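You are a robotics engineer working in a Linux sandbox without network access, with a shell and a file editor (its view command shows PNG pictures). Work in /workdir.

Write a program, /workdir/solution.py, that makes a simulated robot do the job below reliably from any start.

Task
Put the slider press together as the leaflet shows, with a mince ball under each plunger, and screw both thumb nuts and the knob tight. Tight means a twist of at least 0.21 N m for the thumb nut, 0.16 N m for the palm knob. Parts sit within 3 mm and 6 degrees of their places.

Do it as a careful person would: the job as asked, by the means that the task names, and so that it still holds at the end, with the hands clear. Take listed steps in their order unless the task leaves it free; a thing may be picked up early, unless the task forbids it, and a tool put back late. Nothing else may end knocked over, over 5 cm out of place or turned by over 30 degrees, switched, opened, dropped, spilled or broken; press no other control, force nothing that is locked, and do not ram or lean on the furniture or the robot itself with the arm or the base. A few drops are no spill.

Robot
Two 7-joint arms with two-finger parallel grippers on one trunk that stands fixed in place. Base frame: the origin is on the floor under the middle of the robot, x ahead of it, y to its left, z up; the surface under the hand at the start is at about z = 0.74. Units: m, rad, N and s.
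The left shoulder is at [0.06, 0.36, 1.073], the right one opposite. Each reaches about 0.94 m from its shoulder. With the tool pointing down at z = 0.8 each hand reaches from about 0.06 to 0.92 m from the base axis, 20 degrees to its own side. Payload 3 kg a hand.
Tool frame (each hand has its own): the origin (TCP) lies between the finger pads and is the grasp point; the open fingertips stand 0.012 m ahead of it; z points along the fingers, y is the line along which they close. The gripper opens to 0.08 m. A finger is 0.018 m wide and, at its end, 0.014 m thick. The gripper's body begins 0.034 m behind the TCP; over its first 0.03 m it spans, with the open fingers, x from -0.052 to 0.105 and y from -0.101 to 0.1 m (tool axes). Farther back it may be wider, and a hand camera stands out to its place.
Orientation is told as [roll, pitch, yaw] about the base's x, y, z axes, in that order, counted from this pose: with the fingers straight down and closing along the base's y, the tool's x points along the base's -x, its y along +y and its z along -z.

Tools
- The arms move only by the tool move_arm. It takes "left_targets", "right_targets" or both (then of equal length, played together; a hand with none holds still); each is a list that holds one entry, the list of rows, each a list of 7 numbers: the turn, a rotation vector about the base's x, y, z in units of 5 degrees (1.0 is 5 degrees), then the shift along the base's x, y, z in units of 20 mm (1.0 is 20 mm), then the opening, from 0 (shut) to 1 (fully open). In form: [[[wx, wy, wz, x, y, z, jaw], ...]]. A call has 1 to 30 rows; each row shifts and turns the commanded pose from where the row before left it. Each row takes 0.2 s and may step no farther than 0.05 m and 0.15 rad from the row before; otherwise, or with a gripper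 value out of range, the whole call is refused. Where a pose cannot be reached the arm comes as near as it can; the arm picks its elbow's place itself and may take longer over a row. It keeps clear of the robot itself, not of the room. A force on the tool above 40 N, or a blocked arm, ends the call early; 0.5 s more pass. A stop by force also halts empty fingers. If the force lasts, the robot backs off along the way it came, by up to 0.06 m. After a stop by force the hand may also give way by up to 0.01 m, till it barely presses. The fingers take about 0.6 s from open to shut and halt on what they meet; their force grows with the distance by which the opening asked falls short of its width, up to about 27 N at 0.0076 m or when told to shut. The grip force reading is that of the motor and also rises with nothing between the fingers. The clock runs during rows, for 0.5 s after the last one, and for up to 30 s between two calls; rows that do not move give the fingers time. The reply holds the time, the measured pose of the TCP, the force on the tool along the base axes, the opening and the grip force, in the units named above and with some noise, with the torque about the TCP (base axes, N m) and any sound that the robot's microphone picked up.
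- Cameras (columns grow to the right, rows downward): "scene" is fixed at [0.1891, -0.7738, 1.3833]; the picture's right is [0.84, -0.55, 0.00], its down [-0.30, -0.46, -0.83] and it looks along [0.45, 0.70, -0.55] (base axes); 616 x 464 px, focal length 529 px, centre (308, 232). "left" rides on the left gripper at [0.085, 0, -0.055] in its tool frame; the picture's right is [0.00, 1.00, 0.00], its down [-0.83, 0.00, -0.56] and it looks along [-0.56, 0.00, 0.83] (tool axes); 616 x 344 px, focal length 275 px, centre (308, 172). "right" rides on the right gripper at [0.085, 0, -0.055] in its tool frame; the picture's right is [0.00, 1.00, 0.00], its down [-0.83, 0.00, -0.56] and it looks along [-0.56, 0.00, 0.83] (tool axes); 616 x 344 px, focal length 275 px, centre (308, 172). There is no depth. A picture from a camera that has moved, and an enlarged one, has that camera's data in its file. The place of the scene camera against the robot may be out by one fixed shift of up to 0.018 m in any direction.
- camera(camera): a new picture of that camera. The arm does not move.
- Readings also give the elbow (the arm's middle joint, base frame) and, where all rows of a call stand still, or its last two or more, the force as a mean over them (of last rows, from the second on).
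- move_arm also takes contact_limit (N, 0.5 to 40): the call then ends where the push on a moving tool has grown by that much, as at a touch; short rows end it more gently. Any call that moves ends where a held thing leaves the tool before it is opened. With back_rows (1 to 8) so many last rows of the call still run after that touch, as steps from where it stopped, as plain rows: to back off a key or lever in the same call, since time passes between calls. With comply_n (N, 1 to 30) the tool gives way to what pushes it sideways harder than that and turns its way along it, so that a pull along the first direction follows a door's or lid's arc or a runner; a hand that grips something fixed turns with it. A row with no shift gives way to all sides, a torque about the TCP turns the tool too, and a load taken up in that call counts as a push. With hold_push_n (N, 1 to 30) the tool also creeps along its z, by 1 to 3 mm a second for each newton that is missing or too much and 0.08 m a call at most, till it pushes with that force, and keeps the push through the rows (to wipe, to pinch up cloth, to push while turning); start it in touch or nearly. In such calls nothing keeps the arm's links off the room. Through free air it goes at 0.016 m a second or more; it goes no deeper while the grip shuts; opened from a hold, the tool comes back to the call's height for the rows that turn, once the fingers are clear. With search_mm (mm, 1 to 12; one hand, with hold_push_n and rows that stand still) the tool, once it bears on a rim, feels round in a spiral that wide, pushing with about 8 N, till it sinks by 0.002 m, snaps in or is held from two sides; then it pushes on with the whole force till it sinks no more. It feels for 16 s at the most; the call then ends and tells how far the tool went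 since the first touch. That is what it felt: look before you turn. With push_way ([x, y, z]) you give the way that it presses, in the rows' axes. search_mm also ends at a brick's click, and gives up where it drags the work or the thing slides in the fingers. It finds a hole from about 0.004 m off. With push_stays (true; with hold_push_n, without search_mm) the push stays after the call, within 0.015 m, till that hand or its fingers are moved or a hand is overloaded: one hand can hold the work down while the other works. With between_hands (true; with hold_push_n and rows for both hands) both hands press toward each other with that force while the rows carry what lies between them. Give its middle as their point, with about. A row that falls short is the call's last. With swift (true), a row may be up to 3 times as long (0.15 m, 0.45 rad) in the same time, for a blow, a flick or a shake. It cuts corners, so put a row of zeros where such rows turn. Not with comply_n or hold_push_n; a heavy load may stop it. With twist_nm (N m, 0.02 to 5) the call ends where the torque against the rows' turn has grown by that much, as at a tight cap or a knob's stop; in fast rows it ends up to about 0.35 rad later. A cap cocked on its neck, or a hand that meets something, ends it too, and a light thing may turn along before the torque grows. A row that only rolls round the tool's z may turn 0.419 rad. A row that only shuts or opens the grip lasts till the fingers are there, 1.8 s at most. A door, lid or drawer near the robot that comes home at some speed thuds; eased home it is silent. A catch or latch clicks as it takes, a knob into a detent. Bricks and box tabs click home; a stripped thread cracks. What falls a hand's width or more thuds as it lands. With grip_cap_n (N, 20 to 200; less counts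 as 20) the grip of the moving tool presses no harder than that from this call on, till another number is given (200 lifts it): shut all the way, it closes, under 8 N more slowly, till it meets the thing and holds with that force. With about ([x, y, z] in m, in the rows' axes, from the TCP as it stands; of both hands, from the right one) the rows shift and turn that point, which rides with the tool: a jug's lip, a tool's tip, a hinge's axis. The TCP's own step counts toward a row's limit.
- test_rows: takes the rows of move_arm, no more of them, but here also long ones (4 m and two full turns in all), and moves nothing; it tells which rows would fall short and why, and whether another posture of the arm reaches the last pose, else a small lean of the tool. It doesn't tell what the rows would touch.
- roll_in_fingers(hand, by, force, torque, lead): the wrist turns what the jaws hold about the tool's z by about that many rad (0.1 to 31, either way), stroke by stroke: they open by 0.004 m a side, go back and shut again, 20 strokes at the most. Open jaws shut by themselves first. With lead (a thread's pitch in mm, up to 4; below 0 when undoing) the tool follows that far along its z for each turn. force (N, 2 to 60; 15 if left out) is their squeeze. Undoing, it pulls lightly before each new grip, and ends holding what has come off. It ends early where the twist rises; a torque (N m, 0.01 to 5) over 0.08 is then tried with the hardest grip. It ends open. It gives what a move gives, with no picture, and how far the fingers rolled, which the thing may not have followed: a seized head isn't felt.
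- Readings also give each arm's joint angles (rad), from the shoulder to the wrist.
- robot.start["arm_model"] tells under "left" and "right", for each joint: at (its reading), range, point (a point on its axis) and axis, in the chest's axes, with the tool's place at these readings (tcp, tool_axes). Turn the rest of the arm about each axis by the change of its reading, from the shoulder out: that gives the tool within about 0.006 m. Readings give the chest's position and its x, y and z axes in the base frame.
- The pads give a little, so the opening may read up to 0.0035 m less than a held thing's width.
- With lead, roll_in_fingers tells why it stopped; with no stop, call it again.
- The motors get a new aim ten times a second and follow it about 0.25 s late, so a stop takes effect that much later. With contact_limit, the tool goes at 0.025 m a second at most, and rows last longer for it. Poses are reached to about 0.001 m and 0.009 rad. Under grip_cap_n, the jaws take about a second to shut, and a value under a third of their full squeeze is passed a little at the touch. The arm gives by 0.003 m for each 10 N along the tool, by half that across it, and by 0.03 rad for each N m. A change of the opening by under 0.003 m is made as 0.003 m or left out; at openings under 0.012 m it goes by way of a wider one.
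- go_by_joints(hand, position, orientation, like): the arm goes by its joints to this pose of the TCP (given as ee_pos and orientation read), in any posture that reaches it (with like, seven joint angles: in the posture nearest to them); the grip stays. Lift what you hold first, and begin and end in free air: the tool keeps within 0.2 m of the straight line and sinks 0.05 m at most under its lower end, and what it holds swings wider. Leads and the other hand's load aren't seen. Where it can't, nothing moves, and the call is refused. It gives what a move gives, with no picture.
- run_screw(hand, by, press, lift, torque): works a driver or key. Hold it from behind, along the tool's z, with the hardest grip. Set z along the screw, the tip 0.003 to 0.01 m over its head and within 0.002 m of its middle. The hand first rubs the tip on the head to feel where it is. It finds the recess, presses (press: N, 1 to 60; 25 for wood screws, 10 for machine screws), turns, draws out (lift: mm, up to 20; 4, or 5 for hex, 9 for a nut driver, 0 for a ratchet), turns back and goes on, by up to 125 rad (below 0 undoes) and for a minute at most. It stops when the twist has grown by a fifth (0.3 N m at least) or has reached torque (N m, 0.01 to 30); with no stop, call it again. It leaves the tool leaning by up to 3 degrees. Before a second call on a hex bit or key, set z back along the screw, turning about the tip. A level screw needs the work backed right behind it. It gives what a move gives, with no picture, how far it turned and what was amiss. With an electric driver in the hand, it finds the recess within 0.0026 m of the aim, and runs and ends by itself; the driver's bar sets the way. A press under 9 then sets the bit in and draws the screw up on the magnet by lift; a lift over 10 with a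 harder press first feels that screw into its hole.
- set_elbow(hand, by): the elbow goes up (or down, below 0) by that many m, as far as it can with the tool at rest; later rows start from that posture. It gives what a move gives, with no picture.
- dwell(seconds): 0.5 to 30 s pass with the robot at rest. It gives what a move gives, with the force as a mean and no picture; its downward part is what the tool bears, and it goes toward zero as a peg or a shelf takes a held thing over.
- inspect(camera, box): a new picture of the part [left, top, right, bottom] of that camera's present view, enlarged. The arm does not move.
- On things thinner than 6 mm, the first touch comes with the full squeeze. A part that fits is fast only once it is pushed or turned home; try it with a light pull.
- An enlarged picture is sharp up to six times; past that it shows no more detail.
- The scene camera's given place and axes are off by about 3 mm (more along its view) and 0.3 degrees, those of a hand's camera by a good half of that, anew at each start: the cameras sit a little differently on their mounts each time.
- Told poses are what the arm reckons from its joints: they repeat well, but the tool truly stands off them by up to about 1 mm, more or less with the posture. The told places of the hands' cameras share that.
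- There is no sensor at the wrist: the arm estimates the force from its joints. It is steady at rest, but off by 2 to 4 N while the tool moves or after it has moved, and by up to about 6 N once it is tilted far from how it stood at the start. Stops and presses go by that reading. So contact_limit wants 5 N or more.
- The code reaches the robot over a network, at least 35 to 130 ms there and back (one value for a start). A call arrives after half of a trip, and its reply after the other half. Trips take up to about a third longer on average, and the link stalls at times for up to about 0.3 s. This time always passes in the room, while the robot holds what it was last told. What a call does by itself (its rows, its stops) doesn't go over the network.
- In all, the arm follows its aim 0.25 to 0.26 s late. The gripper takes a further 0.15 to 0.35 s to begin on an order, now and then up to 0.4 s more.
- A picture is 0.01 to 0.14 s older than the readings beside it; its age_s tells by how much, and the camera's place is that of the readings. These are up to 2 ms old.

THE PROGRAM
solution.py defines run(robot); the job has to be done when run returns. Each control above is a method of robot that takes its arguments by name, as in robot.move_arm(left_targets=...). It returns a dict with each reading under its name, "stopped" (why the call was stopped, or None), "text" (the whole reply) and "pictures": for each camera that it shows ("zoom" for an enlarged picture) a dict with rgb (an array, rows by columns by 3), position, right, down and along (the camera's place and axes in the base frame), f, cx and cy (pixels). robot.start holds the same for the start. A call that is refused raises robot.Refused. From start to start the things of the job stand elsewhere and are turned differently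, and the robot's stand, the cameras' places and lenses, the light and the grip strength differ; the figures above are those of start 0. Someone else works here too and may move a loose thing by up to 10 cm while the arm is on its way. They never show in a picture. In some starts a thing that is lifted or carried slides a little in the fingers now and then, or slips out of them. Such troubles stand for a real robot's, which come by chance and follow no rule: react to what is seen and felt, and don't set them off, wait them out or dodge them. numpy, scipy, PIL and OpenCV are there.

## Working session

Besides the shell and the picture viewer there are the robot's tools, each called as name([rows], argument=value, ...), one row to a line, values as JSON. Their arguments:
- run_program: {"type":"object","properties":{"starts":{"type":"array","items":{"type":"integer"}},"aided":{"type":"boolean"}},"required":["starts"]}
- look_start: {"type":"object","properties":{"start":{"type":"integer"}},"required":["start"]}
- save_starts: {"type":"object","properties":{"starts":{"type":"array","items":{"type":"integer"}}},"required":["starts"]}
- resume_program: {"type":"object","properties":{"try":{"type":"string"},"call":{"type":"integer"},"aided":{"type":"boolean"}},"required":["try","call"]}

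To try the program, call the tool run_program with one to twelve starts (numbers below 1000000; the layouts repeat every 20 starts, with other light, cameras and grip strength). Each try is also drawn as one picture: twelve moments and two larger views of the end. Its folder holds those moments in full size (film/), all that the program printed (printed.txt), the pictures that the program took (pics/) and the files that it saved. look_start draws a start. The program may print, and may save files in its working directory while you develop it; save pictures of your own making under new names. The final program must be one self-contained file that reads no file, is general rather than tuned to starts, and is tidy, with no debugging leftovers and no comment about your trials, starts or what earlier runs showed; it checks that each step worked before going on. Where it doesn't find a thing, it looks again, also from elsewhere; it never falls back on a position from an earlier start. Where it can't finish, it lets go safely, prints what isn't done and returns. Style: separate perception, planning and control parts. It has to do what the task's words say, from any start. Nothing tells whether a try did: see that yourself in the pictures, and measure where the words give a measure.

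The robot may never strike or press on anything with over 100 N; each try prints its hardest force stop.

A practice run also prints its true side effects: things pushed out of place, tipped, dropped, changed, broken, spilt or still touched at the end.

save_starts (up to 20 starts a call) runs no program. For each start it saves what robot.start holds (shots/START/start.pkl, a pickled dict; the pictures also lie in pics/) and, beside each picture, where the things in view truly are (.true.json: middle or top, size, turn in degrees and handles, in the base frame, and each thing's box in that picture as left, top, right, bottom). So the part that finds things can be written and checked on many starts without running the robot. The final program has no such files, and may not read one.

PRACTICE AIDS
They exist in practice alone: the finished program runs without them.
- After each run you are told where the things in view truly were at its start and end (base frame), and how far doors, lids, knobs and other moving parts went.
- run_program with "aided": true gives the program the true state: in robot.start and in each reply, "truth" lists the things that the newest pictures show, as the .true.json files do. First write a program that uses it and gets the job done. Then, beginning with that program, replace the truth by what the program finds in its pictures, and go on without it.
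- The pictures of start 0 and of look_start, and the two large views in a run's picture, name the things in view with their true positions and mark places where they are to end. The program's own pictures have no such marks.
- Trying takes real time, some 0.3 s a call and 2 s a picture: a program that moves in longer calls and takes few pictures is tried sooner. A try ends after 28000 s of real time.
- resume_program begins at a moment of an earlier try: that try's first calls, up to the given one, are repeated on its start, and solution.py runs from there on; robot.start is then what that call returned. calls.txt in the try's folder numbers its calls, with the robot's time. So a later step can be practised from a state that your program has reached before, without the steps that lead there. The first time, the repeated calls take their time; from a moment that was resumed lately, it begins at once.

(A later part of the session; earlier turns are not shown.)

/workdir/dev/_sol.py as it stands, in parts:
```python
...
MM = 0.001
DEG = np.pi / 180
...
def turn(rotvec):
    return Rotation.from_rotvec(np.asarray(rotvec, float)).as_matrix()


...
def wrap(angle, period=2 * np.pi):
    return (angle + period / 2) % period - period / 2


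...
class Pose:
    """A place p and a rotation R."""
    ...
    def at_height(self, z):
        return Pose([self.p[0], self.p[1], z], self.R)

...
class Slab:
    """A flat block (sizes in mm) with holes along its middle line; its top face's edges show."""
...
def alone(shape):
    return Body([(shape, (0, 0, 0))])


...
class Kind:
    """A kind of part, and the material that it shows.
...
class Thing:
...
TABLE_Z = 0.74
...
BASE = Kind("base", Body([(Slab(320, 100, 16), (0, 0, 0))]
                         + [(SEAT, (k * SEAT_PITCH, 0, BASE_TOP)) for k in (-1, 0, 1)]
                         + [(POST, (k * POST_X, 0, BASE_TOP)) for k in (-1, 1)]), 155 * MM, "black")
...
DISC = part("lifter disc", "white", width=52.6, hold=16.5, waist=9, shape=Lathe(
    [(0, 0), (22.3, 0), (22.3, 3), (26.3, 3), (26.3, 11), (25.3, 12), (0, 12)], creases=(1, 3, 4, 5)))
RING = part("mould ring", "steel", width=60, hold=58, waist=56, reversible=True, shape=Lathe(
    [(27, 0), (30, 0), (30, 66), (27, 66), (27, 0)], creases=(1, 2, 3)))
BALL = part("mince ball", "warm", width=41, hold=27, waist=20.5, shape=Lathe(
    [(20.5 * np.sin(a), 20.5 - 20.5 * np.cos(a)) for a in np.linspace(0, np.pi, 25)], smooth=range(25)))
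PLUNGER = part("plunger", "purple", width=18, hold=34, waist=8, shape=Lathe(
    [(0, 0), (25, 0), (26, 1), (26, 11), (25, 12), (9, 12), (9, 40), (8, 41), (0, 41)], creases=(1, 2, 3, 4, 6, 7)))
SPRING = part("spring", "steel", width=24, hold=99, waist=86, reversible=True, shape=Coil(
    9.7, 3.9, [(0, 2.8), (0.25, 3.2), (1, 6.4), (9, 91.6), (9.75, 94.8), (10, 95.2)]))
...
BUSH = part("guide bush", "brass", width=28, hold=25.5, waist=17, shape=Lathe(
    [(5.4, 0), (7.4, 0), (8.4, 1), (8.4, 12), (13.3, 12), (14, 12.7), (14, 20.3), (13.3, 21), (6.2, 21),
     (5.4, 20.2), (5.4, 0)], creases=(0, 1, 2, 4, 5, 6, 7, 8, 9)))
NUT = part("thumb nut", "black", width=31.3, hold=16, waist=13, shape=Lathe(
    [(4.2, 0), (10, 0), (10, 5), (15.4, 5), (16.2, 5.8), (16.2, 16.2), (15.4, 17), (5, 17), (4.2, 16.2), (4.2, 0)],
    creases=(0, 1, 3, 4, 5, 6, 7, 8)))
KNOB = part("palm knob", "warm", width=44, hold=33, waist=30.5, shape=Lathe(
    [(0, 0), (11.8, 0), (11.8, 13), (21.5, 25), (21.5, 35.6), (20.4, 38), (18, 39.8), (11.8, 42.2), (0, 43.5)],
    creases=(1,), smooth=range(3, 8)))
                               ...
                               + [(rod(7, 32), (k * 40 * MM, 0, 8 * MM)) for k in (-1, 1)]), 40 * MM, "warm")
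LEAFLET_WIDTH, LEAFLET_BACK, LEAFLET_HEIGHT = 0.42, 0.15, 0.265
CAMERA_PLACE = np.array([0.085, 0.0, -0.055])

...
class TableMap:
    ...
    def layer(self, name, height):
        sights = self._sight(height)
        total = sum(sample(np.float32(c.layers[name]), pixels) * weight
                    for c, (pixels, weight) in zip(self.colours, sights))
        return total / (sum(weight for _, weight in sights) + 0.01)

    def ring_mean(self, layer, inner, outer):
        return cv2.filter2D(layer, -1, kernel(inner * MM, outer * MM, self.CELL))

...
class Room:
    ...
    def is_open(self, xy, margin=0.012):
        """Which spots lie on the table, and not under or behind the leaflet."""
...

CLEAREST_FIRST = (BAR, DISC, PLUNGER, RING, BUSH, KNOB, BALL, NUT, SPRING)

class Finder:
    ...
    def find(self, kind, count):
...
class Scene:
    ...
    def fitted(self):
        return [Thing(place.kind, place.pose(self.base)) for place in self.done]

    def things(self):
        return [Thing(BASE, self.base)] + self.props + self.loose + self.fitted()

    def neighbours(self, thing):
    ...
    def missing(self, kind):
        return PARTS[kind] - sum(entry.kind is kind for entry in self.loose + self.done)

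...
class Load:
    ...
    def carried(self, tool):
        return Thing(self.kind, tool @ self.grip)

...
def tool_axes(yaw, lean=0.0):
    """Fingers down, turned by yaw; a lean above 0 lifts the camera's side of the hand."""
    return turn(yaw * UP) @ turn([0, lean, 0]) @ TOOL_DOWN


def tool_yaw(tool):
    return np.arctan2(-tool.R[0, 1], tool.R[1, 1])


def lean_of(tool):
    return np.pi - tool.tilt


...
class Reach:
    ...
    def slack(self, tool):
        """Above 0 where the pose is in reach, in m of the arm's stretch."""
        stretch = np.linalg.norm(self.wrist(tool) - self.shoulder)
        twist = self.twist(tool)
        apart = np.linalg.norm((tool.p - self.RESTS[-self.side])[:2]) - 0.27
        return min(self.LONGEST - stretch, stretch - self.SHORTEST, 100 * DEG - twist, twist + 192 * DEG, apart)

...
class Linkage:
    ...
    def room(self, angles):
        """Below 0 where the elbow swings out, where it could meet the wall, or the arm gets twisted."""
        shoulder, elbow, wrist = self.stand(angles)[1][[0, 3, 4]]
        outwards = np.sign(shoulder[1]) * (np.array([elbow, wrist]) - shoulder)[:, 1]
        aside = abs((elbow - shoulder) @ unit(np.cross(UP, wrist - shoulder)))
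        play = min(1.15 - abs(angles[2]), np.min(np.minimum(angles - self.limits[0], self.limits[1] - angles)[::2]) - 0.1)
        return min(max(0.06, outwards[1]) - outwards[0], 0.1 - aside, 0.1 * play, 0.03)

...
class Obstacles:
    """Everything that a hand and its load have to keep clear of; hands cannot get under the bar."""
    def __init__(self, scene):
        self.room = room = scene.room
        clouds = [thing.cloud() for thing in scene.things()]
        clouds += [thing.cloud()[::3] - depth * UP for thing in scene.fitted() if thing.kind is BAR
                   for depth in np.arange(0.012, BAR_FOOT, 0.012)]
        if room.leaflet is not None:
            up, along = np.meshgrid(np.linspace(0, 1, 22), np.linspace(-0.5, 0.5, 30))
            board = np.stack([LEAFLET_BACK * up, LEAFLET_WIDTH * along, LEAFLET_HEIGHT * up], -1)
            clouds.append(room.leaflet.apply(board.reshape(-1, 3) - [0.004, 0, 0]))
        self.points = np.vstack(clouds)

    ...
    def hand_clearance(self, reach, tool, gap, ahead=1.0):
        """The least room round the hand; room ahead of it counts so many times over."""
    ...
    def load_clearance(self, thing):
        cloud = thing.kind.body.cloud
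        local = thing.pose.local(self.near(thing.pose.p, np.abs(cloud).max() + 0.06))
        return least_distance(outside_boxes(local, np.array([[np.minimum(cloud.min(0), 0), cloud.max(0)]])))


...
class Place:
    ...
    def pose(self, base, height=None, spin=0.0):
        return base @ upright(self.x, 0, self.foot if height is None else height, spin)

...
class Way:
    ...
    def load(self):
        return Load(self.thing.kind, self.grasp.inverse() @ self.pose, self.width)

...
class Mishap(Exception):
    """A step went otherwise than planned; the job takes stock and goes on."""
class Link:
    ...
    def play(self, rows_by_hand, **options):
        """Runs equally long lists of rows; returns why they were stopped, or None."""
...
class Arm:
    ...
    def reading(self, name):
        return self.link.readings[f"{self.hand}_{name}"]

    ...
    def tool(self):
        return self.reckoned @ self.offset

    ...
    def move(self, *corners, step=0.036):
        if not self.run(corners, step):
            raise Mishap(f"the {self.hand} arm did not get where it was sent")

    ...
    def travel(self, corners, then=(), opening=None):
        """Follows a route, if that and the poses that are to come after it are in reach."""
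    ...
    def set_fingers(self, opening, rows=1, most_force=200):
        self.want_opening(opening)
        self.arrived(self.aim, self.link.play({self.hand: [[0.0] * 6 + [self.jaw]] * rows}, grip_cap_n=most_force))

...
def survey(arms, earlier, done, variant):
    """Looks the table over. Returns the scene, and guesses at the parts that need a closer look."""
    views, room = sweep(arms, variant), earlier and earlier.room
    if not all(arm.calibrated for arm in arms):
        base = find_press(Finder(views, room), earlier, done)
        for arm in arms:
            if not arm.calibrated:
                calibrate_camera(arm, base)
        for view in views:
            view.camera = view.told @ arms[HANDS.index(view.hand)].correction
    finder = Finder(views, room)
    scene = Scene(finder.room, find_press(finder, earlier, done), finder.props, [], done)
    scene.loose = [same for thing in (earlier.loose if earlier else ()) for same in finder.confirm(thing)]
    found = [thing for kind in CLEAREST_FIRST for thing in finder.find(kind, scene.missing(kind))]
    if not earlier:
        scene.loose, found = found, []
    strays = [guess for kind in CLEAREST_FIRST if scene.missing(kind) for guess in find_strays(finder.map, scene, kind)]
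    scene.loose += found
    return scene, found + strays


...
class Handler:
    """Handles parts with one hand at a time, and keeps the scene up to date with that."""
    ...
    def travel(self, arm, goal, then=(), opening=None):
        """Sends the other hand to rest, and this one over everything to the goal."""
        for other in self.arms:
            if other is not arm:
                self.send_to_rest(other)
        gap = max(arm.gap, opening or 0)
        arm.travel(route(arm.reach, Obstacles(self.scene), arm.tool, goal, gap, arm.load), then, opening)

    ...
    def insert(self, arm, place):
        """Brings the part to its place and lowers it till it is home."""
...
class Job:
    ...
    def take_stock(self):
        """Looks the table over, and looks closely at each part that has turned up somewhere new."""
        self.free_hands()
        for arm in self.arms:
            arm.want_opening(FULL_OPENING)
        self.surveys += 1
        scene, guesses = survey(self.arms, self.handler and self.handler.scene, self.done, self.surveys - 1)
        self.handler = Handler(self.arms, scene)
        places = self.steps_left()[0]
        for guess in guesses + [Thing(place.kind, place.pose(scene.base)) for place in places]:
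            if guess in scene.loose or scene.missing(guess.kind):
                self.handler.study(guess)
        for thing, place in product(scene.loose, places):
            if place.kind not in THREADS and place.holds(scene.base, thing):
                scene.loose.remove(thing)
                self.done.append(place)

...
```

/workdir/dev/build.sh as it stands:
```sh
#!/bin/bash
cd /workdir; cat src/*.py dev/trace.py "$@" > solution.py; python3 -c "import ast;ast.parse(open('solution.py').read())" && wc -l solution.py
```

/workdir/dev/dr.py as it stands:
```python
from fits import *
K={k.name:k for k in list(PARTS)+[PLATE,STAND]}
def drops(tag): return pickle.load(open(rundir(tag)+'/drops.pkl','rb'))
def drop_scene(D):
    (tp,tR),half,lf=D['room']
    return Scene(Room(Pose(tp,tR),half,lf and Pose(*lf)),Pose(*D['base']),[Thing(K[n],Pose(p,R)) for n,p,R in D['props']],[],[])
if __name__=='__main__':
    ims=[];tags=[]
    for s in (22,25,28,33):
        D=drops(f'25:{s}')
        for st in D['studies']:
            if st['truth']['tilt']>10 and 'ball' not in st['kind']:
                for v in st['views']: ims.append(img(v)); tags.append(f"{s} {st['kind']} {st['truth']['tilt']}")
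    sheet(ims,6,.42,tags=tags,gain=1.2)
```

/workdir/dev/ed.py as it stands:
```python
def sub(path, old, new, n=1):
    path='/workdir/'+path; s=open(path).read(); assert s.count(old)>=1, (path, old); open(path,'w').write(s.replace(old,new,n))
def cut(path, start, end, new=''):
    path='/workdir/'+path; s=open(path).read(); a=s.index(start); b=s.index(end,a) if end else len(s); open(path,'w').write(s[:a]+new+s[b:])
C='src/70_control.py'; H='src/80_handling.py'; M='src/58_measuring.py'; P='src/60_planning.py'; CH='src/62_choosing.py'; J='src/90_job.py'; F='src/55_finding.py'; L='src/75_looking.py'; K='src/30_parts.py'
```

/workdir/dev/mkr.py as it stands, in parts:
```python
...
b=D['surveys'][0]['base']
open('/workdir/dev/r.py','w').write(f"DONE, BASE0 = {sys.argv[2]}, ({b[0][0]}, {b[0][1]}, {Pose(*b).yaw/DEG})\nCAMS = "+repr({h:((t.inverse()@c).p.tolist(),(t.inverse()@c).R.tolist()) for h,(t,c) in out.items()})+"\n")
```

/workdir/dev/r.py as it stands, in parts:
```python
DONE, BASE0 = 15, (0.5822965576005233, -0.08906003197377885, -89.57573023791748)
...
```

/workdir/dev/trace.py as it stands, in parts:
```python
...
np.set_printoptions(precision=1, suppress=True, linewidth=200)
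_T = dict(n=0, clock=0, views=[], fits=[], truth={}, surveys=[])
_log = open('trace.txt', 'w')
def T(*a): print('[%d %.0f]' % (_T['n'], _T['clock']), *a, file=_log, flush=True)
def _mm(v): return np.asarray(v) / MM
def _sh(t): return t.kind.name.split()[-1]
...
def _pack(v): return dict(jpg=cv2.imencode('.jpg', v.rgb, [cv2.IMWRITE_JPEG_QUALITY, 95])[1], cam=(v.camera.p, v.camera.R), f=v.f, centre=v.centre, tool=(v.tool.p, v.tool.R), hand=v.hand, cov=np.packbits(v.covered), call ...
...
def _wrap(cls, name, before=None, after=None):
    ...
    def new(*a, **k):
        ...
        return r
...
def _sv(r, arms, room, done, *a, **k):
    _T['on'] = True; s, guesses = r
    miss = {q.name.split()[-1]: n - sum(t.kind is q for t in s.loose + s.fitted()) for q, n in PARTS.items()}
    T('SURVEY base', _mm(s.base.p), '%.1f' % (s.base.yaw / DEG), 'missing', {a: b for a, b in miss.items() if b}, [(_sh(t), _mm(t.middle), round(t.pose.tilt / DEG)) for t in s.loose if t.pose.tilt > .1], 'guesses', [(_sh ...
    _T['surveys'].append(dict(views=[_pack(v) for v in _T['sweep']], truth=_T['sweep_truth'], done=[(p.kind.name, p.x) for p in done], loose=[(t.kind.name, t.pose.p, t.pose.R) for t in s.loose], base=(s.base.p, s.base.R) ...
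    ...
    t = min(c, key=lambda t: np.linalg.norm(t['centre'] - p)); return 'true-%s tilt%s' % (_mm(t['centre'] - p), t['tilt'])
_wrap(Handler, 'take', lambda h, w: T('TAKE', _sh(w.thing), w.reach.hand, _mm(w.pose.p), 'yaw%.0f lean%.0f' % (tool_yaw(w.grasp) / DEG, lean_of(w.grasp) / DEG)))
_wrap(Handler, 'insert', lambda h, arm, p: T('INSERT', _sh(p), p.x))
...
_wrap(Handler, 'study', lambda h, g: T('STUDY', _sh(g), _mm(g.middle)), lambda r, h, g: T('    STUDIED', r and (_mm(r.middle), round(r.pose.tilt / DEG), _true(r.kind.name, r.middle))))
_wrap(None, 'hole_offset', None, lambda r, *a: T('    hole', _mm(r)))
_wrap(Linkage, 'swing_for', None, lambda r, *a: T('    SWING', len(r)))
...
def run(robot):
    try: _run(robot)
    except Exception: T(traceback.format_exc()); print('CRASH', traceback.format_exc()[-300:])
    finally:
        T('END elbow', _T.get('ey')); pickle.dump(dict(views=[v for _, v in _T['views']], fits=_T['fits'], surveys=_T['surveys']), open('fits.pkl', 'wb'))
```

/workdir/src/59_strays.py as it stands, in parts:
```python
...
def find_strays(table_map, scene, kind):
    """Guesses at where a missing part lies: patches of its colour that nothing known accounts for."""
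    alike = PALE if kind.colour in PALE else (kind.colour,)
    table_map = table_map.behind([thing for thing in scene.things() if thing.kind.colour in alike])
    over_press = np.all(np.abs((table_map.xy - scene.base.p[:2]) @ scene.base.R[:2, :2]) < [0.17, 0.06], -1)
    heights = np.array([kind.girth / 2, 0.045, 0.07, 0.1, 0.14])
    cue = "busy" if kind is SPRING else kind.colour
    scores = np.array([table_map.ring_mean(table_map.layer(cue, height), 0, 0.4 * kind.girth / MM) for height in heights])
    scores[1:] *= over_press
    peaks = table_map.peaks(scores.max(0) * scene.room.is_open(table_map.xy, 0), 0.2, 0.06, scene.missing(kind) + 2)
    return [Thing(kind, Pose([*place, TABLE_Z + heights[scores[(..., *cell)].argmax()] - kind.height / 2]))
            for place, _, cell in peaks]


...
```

View /workdir/v/a.png

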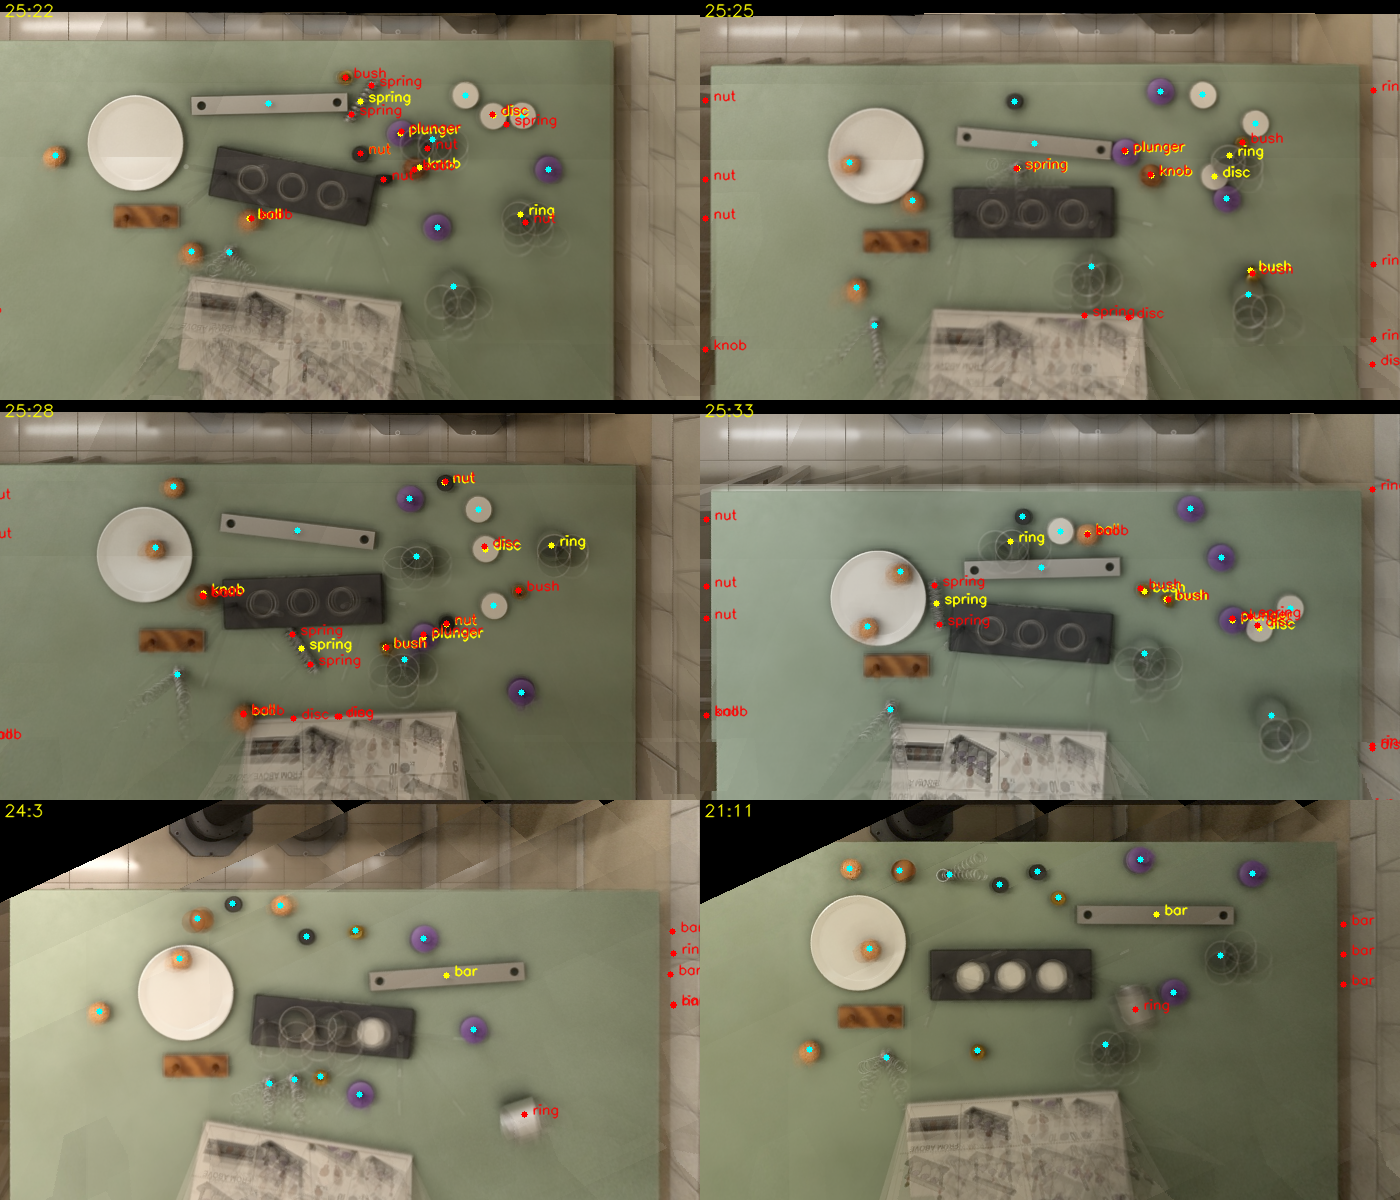

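```bash
cd /workdir/dev; cat > /tmp/u.py <<'EOF'
import sys; sys.path.insert(0,'/workdir/dev')
from ed import *
S='src/59_strays.py'
cut(S,"    over_press =","    return [Thing(kind, Pose(","""    over_press = np.all(np.abs((table_map.xy - scene.base.p[:2]) @ scene.base.R[:2, :2]) < [0.17, 0.06], -1)
    area = scene.room.is_open(table_map.xy, 0.035) & (np.linalg.norm(table_map.xy, axis=-1) < FARTHEST)
    heights, radius = (kind.girth / 2, 0.045, 0.07, 0.1, 0.14), (kind.girth + kind.height) / 5
    cue = "busy" if kind is SPRING else kind.colour
    scores = np.array([table_map.ring_mean(table_map.layer(cue, height) * area, 0, radius / MM) for height in heights])
    scores[1:] *= over_press
    peaks = table_map.peaks(scores.max(0), 0.15, 0.06, scene.missing(kind) + 2)
""")
sub(F,"< 0.98)","< FARTHEST)")
sub(F,"CLEAREST_FIRST = (","FARTHEST = 0.98\nCLEAREST_FIRST = (")
sub(K,"LEAFLET_WIDTH, LEAFLET_BACK, LEAFLET_HEIGHT = 0.42, 0.15, 0.265\n","LEAFLET_WIDTH = 420 * MM\nLEAFLET = Kind(\"leaflet\", alone(Slab(304, LEAFLET_WIDTH / MM, 4)), 4 * MM, \"white\")\nLEAFLET_LEANING = Pose([75 * MM, 0, 132 * MM], turn([0, -60.5 * DEG, 0]))\n")
sub(M,"        return [Thing(BASE, self.base)] + self.props + self.loose + self.fitted()\n","        leaflet = [Thing(LEAFLET, self.room.leaflet @ LEAFLET_LEANING)] if self.room.leaflet else []\n        return [Thing(BASE, self.base)] + leaflet + self.props + self.loose + self.fitted()\n")
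cut(P,"        if room.leaflet is not None:","        self.points = np.vstack(clouds)")
sub(P,"self.room = room = scene.room","self.room = scene.room")
sub(L,"    strays = [guess for kind in CLEAREST_FIRST if scene.missing(kind) for guess in find_strays(finder.map, scene, kind)]","    strays = [guess for kind in CLEAREST_FIRST if kind.round and scene.missing(kind)\n              for guess in find_strays(finder.map, scene, kind)]")
sub(J,"            if guess in scene.loose or scene.missing(guess.kind):\n","            is_new = all(np.linalg.norm(guess.middle - thing.middle) > 0.025 for thing in scene.loose)\n            if guess in scene.loose or is_new and scene.missing(guess.kind):\n")
EOF
python3 /tmp/u.py; grep -n "LEAFLET_" ../src/*.py; python3 st1.py 25:22 25:25 25:33 24:3 21:11 21:18 | cut -c1-700
```

```text
../src/30_parts.py:106:LEAFLET_WIDTH = 420 * MM
../src/30_parts.py:107:LEAFLET = Kind("leaflet", alone(Slab(304, LEAFLET_WIDTH / MM, 4)), 4 * MM, "white")
../src/30_parts.py:108:LEAFLET_LEANING = Pose([75 * MM, 0, 132 * MM], turn([0, -60.5 * DEG, 0]))
../src/55_finding.py:18:            area &= (back < -0.005) | (np.abs(aside) > LEAFLET_WIDTH / 2 + 0.005)
../src/55_finding.py:30:    half = LEAFLET_WIDTH / MM / 2
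../src/58_measuring.py:20:        leaflet = [Thing(LEAFLET, self.room.leaflet @ LEAFLET_LEANING)] if self.room.leaflet else []
25:22 t18 {'guide bush': 2, 'thumb nut': 1} [('disc', [411, 266, 6]), ('plunger', [447, 82, 20]), ('ring', [608, 322, 33]), ('knob', [514, 118, 22]), ('ball', [617, -221, 20]), ('nut', [487, 1, 8]), ('spring', [383, 1, 12]), ('disc?', [410, 260, 26]), ('disc?', [526, -274, 140]), ('plunger?', [444, 80, 26]), ('ring?', [408, 268, 30]), ('ring?', [522, -200, 30]), ('ring?', [396, -12, 30]), ('bush?', [330, -24, 14]), ('knob?', [616, -218, 21]), ('knob?', [518, 108, 21]), ('knob?', [336, -34, 21]), ('ball?', [616, -218, 20]), ('ball?', [518, 108, 20]), ('ball?', [336, -34, 20]), ('nut?', [486, 0, 16]), ('nut?', [538, 52, 16]), ('nut?', [624, 332, 16]), ('nut?', [476, 132, 16]), ('spring?', [388
25:25 t15 {'guide bush': 1, 'thumb nut': 1} [('disc', [532, 309, 6]), ('plunger', [483, 130, 20]), ('ring', [490, 339, 33]), ('bush', [720, 381, 10]), ('knob', [530, 182, 22]), ('spring', [517, -85, 49]), ('disc?', [532, 298, 26]), ('disc?', [516, -92, 26]), ('disc?', [864, -262, 26]), ('plunger?', [480, 128, 26]), ('ring?', [528, 308, 30]), ('ring?', [520, -88, 30]), ('ring?', [600, 28, 30]), ('bush?', [726, 384, 14]), ('bush?', [464, 364, 14]), ('knob?', [528, 180, 21]), ('knob?', [466, 364, 21]), ('knob?', [726, 384, 21]), ('nut?', [502, 350, 16]), ('nut?', [478, 82, 16]), ('nut?', [452, -186, 16]), ('spring?', [522, -82, 12]), ('spring?', [384, -88, 12]), ('spring?', [640, -138, 12])]
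25:33 t18 {'thumb nut': 1, 'palm knob': 1} [('disc', [637, 398, 6]), ('plunger', [621, 346, 20]), ('ring', [463, -100, 33]), ('bush', [579, 213, 10]), ('bush', [563, 168, 10]), ('ball', [447, 55, 20]), ('spring', [587, -247, 14]), ('disc?', [628, 388, 26]), ('disc?', [622, -242, 26]), ('disc?', [550, -252, 26]), ('plunger?', [614, 342, 26]), ('ring?', [628, 394, 30]), ('ring?', [564, -254, 30]), ('ring?', [596, -178, 70]), ('bush?', [578, 216, 14]), ('bush?', [556, 160, 14]), ('knob?', [448, 54, 21]), ('knob?', [558, 168, 21]), ('ball?', [448, 54, 20]), ('ball?', [558, 168, 20]), ('nut?', [476, -112, 16]), ('nut?', [712, 160, 16]), ('nut?', [512, 98, 16]), ('spring?', [562, -250, 12]), ('spr
24:3 t6 {'mould ring': 1} [('bar', [531, 174, 7]), ('ring?', [810, 328, 30]), ('ring?', [530, 146, 30]), ('ring?', [534, 86, 30])]
21:11 t6 {'mould ring': 1} [('bar', [409, 192, 7]), ('ring?', [590, 148, 30]), ('ring?', [406, 100, 30]), ('ring?', [408, 160, 30])]
21:18 t5 {} [('bush', [405, 40, 10]), ('bush?', [406, 38, 14])]
```

```bash
cd /workdir/dev; cat > /tmp/u.py <<'EOF'
import sys; sys.path.insert(0,'/workdir/dev')
from ed import *
cut(L,"    found = [thing for kind in CLEAREST_FIRST",None,'''    lost = [kind for kind in CLEAREST_FIRST if scene.missing(kind)]
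    found = [thing for kind in lost for thing in finder.find(kind, scene.missing(kind))]
    scene.loose += found
    guesses = found if earlier else []
    return scene, guesses + [guess for kind in lost if kind.round for guess in find_strays(finder.map, scene, kind)]
''')
sub(L,"for kind in lost if kind.round for guess in find_strays(finder.map, scene, kind)]","for kind in lost if kind.round and (earlier or scene.missing(kind))\n                             for guess in find_strays(finder.map, scene, kind)]")
sub('dev/trace.py',"[(_sh(t), _mm(t.middle)) for t in guesses])","[(_sh(t), _mm(t.middle).round().astype(int).tolist()) for t in guesses])")
sub('dev/trace.py',"_wrap(None, 'hole_offset'","""_wrap(None, 'identify', None, lambda r, views, sc, g: _T['studies'].append(dict(kind=g.kind.name, guess=(g.pose.p, g.pose.R), views=[_pack(v) for v in views], out=r and (r.pose.p, r.pose.R), call=_T['n'])))
_wrap(None, 'best_fit', None, lambda r, *a: T('    best sup%.2f n%d tilt%.0f' % (r.support, r.count, r.pose.tilt / DEG)))
_wrap(None, 'hole_offset'""")
sub('dev/trace.py',"surveys=[])","surveys=[], studies=[])")
sub('dev/trace.py',"surveys=_T['surveys'])","surveys=_T['surveys'], studies=_T['studies'])")
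sub('dev/trace.py',"'yaw%.0f lean%.0f' % (tool_yaw(w.grasp) / DEG, lean_of(w.grasp) / DEG)","'yaw%.0f lean%.0f tilt%.0f' % (tool_yaw(w.grasp) / DEG, lean_of(w.grasp) / DEG, w.pose.tilt / DEG)")
EOF
python3 /tmp/u.py
cat > probe.py <<'EOF'

# ---- dev: measure how tight the nuts and the knob are ----
def _probe(r, h, arm, place):
    kind, top = place.kind, arm.tool
    arm.move(arm.tool.at_height(TABLE_Z + place.foot + kind.hold + .001), step=.01); arm.set_fingers(0.0); out = []; y0 = tool_yaw(arm.tool)
    for deg in [0] + [-.5] * 6 + [1] * 8 + [4] * 4 + [-2] * 14:
        arm.link.play({arm.hand: [[0, 0, deg / 5, 0, 0, 0, 0]] + [[0] * 7] * 3})
        out.append('%.1f:%.2f' % (wrap(tool_yaw(arm.tool) - y0) / DEG, arm.reading('ft_torque')[2]))
    T('PROBE', kind.name, *out); arm.aim = arm.reckoned
    arm.set_fingers(kind.width + .012); arm.move(arm.tool.at_height(top.p[2]), step=.015)
_wrap(Handler, 'screw_tight', None, _probe)
EOF
cat > inject.py <<'EOF'

# ---- dev: let parts fall on purpose ----
_lift0 = Handler.lift
_inj = dict(rng=None, todo=None)
def _lift(self, arm, by=0.02):
    _lift0(self, arm, by)
    if _inj['rng'] is None:
        _inj['rng'] = np.random.default_rng(int(self.scene.base.p[0] * 1e6)); kinds = [DISC, RING, PLUNGER, BUSH, NUT, KNOB, SPRING, BALL]
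        _inj['todo'] = [kinds[i] for i in _inj['rng'].permutation(INJECT)[:4]]
    rng, kind = _inj['rng'], arm.load.kind
    if by != 0.02 or kind not in _inj['todo']: return
    ob = Obstacles(self.scene)
    for _ in range(600):
        xy = arm.tool.p[:2] + rng.uniform(-.15, .15, 2)
        goal = Pose([*xy, TABLE_Z + max(kind.hold, .03) + rng.uniform(.03, .06)], tool_axes(rng.uniform(-2, 2), rng.uniform(.6, 1.05)))
        if arm.reach.slack(goal) > .03 and self.scene.room.is_open(xy, .12) and ob.hand_clearance(arm.reach, goal, .08) > .015 and ob.load_clearance(arm.load.carried(goal)) > .03: break
    else: return
    _inj['todo'].remove(kind); self.travel(arm, goal); arm.set_fingers(.08)
    raise Mishap('INJECTED drop of ' + kind.name)
Handler.lift = _lift
EOF
echo "INJECT = [0, 1, 2, 3, 4, 5]" > r.py; cd ..; dev/build.sh dev/probe.py dev/inject.py dev/r.py
```

```text
2600 solution.py
```

run_program(starts=[0,6,12,13], aided=true)

```text
start 0: the program ran to its end; ended at 2143 s after 1211 calls; force stops 0; side effects: none; picture: runs/026_start0/film.png
truly, at the start (base frame, m): press base middle [0.583, -0.089, 0.817], turned -89.0 degrees; lifter disc middle [0.37, -0.113, 0.746], turned -137.0 degrees; mould ring middle [0.701, -0.091, 0.773], turned 113.0 degrees; mince ball middle [0.393, -0.319, 0.76], turned -161.0 degrees; plunger middle [0.638, 0.255, 0.761], turned -70.0 degrees; lifter disc middle [0.408, 0.423, 0.746], turned 173.0 degrees; mould ring middle [0.614, 0.141, 0.773], turned -178.0 degrees; mince ball middle [0.571, -0.452, 0.766], turned -55.0 degrees; plunger middle [0.687, 0.111, 0.761], turned 86.0 degrees; lifter disc middle [0.423, 0.311, 0.746], turned 36.0 degrees; mould ring middle [0.754, 0.254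, 0.773], turned -163.0 degrees; mince ball middle [0.708, -0.216, 0.76], turned 104.0 degrees; plunger middle [0.665, 0.379, 0.761], turned -107.0 degrees; press bar middle [0.452, -0.042, 0.753], turned -86.0 degrees; press spring middle [0.759, -0.438, 0.789], turned -14.0 degrees; guide bush middle [0.47, -0.262, 0.75], turned -72.0 degrees
truly, at the end (base frame, m): press base middle [0.582, -0.089, 0.817], turned -90.0 degrees; mould ring middle [0.581, -0.089, 0.791], turned 121.0 degrees; plunger middle [0.582, -0.09, 0.831], turned -107.0 degrees; mould ring middle [0.583, -0.168, 0.791], turned 103.0 degrees; plunger middle [0.583, -0.168, 0.831], turned 94.0 degrees; mould ring middle [0.581, -0.009, 0.791], turned 145.0 degrees; plunger middle [0.582, -0.009, 0.831], turned -167.0 degrees; press bar middle [0.581, -0.088, 0.869], turned -90.0 degrees; press spring middle [0.583, -0.224, 0.807], turned 11.0 degrees; guide bush middle [0.583, -0.224, 0.868], turned -69.0 degrees; press spring middle [0.581, 0.048, 0.807], turned -157.0 degrees; guide bush middle [0.58, 0.046, 0.868], turned -151.0 degrees; thumb nut middle [0.581, 0.046, 0.887], turned 53.0 degrees; thumb nut middle [0.583, -0.224, 0.887], turned -4.0 degrees; palm knob middle [0.581, -0.088, 0.892], turned 63.0 degrees; mince plate middle [0.503, -0.443, 0.747], turned 91.0 degrees
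Looking again: INJECTED drop of mould ring.
Looking again: INJECTED drop of plunger.
Looking again: INJECTED drop of guide bush.
Looking again: INJECTED drop of thumb nut.
Looking again: the left arm did not get where it was sent.
The press is put together.

start 6: the program ran to its end; ended at 2082 s after 1150 calls; force stops 0; side effects: none; picture: runs/026_start6/film.png
truly, at the start (base frame, m): press base middle [0.572, 0.041, 0.817], turned -89.0 degrees; lifter disc middle [0.745, 0.125, 0.746], turned 139.0 degrees; mould ring middle [0.751, 0.275, 0.773], turned -40.0 degrees; mince ball middle [0.532, -0.335, 0.765], turned 154.0 degrees; plunger middle [0.556, 0.37, 0.761], turned -177.0 degrees; lifter disc middle [0.474, 0.277, 0.746], turned -157.0 degrees; mould ring middle [0.55, 0.481, 0.773], turned 19.0 degrees; mince ball middle [0.361, -0.115, 0.76], turned 93.0 degrees; plunger middle [0.365, 0.312, 0.761], turned -64.0 degrees; lifter disc middle [0.445, 0.423, 0.746], turned 25.0 degrees; mould ring middle [0.533, 0.568, 0.773], turned -8.0 degrees; mince ball middle [0.689, -0.003, 0.76], turned 125.0 degrees; plunger middle [0.646, 0.439, 0.761], turned 102.0 degrees; press bar middle [0.476, 0.029, 0.753], turned -92.0 degrees; press spring middle [0.689, -0.083, 0.789], turned -42.0 degrees; guide bush middle [0.361, 0.208, 0.75], turned -122.0 degrees
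truly, at the end (base frame, m): press base middle [0.571, 0.04, 0.817], turned -89.0 degrees; mould ring middle [0.573, -0.04, 0.791], turned -86.0 degrees; plunger middle [0.571, 0.041, 0.831], turned 153.0 degrees; mould ring middle [0.569, 0.121, 0.791], turned -56.0 degrees; plunger middle [0.573, -0.041, 0.831], turned 4.0 degrees; mould ring middle [0.571, 0.041, 0.791], turned -89.0 degrees; plunger middle [0.569, 0.12, 0.831], turned 36.0 degrees; press bar middle [0.571, 0.04, 0.869], turned -89.0 degrees; press spring middle [0.568, 0.175, 0.807], turned -24.0 degrees; guide bush middle [0.568, 0.175, 0.868], turned -114.0 degrees; press spring middle [0.573, -0.096, 0.807], turned 98.0 degrees; guide bush middle [0.573, -0.094, 0.868], turned 118.0 degrees; thumb nut middle [0.568, 0.175, 0.887], turned -164.0 degrees; thumb nut middle [0.573, -0.094, 0.887], turned -18.0 degrees; palm knob middle [0.571, 0.04, 0.892], turned 63.0 degrees
Looking again: INJECTED drop of lifter disc.
Looking again: the lifter disc is not where it was.
Looking again: the left arm cannot follow its way.
Looking again: the lifter disc did not stay where it was put.
Looking again: INJECTED drop of mould ring.
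Looking again: INJECTED drop of guide bush.
Looking again: INJECTED drop of palm knob.
Looking again: the palm knob did not come up with the hand.
The press is put together.

start 12: the program ran to its end; ended at 1389 s after 984 calls; force stops 0; side effects: none; picture: runs/026_start12/film.png
truly, at the start (base frame, m): press base middle [0.565, -0.057, 0.817], turned -90.0 degrees; lifter disc middle [0.375, 0.309, 0.746], turned -63.0 degrees; mould ring middle [0.712, -0.025, 0.773], turned 63.0 degrees; mince ball middle [0.684, -0.115, 0.76], turned -119.0 degrees; plunger middle [0.529, 0.455, 0.761], turned 86.0 degrees; lifter disc middle [0.634, 0.195, 0.746], turned 134.0 degrees; mould ring middle [0.608, 0.307, 0.773], turned -166.0 degrees; mince ball middle [0.479, -0.395, 0.766], turned -114.0 degrees; plunger middle [0.407, 0.173, 0.761], turned -154.0 degrees; lifter disc middle [0.458, 0.369, 0.746], turned -80.0 degrees; mould ring middle [0.777, 0.454, 0.773], turned -44.0 degrees; mince ball middle [0.661, -0.47, 0.76], turned -125.0 degrees; plunger middle [0.475, 0.286, 0.761], turned -1.0 degrees; press bar middle [0.47, -0.05, 0.753], turned -90.0 degrees; press spring middle [0.746, -0.358, 0.789], turned 92.0 degrees; guide bush middle [0.378, -0.139, 0.75], turned 88.0 degrees
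truly, at the end (base frame, m): press base middle [0.565, -0.057, 0.817], turned -90.0 degrees; mould ring middle [0.565, 0.023, 0.791], turned 48.0 degrees; plunger middle [0.521, 0.102, 0.767], turned 163.0 degrees; mould ring middle [0.566, -0.138, 0.791], turned -75.0 degrees; mince ball middle [0.568, -0.135, 0.79], turned -59.0 degrees; plunger middle [0.565, 0.023, 0.831], turned -105.0 degrees; mould ring middle [0.565, -0.056, 0.791], turned -88.0 degrees; plunger middle [0.565, -0.056, 0.831], turned -30.0 degrees; press bar middle [0.671, 0.188, 0.753], turned 0.0 degrees; press spring middle [0.746, -0.358, 0.789], turned 92.0 degrees; guide bush middle [0.378, -0.139, 0.75], turned 88.0 degrees; press spring middle [0.378, -0.327, 0.789], turned -96.0 degrees; guide bush middle [0.378, -0.011, 0.75], turned -58.0 degrees; thumb nut middle [0.712, 0.084, 0.748], turned -172.0 degrees; thumb nut middle [0.393, 0.053, 0.748], turned -169.0 degrees; palm knob middle [0.355, -0.209, 0.761], turned -79.0 degrees
Looking again: INJECTED drop of lifter disc.
Looking again: INJECTED drop of mould ring.
Looking again: the mould ring is not where it was.
Looking again: the fingers did not close on the mince ball.
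Looking again: the fingers did not close on the mince ball.
Looking again: the fingers did not close on the mince ball.
Looking again: the fingers did not close on the mince ball.
Looking again: the plunger did not come up with the hand.
Looking again: INJECTED drop of plunger.
Looking again: the left arm did not get where it was sent.
Looking again: no hand can bring a plunger to its place.
Looking again: no hand can bring a plunger to its place.
Looking again: no hand can bring a plunger to its place.
Looking again: no hand can bring a plunger to its place.
Looking again: no hand can bring a plunger to its place.
Looking again: no hand can bring a plunger to its place.
Looking again: no hand can bring a plunger to its place.
Looking again: no hand can bring a plunger to its place.
Looking again: no hand can bring a plunger to its place.
Not fitted: 1 x plunger, 2 x spring, 1 x press bar, 2 x guide bush, 2 x thumb nut, 1 x palm knob

start 13: the program ran to its end; ended at 2353 s after 1462 calls; force stops 0; side effects: none; picture: runs/026_start13/film.png
truly, at the start (base frame, m): press base middle [0.643, -0.06, 0.817], turned -95.0 degrees; lifter disc middle [0.442, -0.001, 0.746], turned -66.0 degrees; mould ring middle [0.769, -0.13, 0.773], turned 63.0 degrees; mince ball middle [0.524, -0.32, 0.765], turned -101.0 degrees; plunger middle [0.72, 0.314, 0.761], turned -166.0 degrees; lifter disc middle [0.518, 0.17, 0.746], turned 137.0 degrees; mould ring middle [0.686, 0.167, 0.773], turned 67.0 degrees; mince ball middle [0.42, -0.406, 0.76], turned 125.0 degrees; plunger middle [0.496, 0.32, 0.761], turned 8.0 degrees; lifter disc middle [0.598, 0.459, 0.746], turned -113.0 degrees; mould ring middle [0.811, 0.42, 0.773], turned 117.0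 degrees; mince ball middle [0.632, -0.386, 0.765], turned -5.0 degrees; plunger middle [0.398, 0.259, 0.761], turned 95.0 degrees; press bar middle [0.516, -0.038, 0.753], turned 92.0 degrees; press spring middle [0.374, -0.227, 0.789], turned 10.0 degrees; guide bush middle [0.442, 0.131, 0.75], turned -35.0 degrees
truly, at the end (base frame, m): press base middle [0.643, -0.06, 0.817], turned -95.0 degrees; mould ring middle [0.637, -0.14, 0.791], turned 103.0 degrees; plunger middle [0.643, -0.06, 0.831], turned 167.0 degrees; mould ring middle [0.65, 0.02, 0.791], turned 99.0 degrees; plunger middle [0.651, 0.021, 0.831], turned 9.0 degrees; mould ring middle [0.643, -0.06, 0.791], turned 74.0 degrees; plunger middle [0.638, -0.139, 0.831], turned 165.0 degrees; press bar middle [0.643, -0.06, 0.869], turned 85.0 degrees; press spring middle [0.631, -0.196, 0.807], turned 1.0 degrees; guide bush middle [0.654, 0.075, 0.868], turned -161.0 degrees; press spring middle [0.654, 0.074, 0.807], turned 61.0 degrees; guide bush middle [0.632, -0.195, 0.868], turned -96.0 degrees; thumb nut middle [0.46, -0.072, 0.748], turned -87.0 degrees; thumb nut middle [0.632, -0.195, 0.887], turned -17.0 degrees; palm knob middle [0.42, -0.304, 0.761], turned -24.0 degrees; mince plate middle [0.575, -0.365, 0.747], turned 88.0 degrees
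Looking again: INJECTED drop of mould ring.
Looking again: INJECTED drop of plunger.
Looking again: INJECTED drop of guide bush.
Looking again: INJECTED drop of thumb nut.
Looking again: the thumb nut did not stay where it was put.
Looking again: no thumb nut was found.
Looking again: no thumb nut was found.
Looking again: no thumb nut was found.
Looking again: no thumb nut was found.
Looking again: no thumb nut was found.
Looking again: no thumb nut was found.
Looking again: no thumb nut was found.
Looking again: no thumb nut was found.
Not fitted: 1 x thumb nut, 1 x palm knob
```

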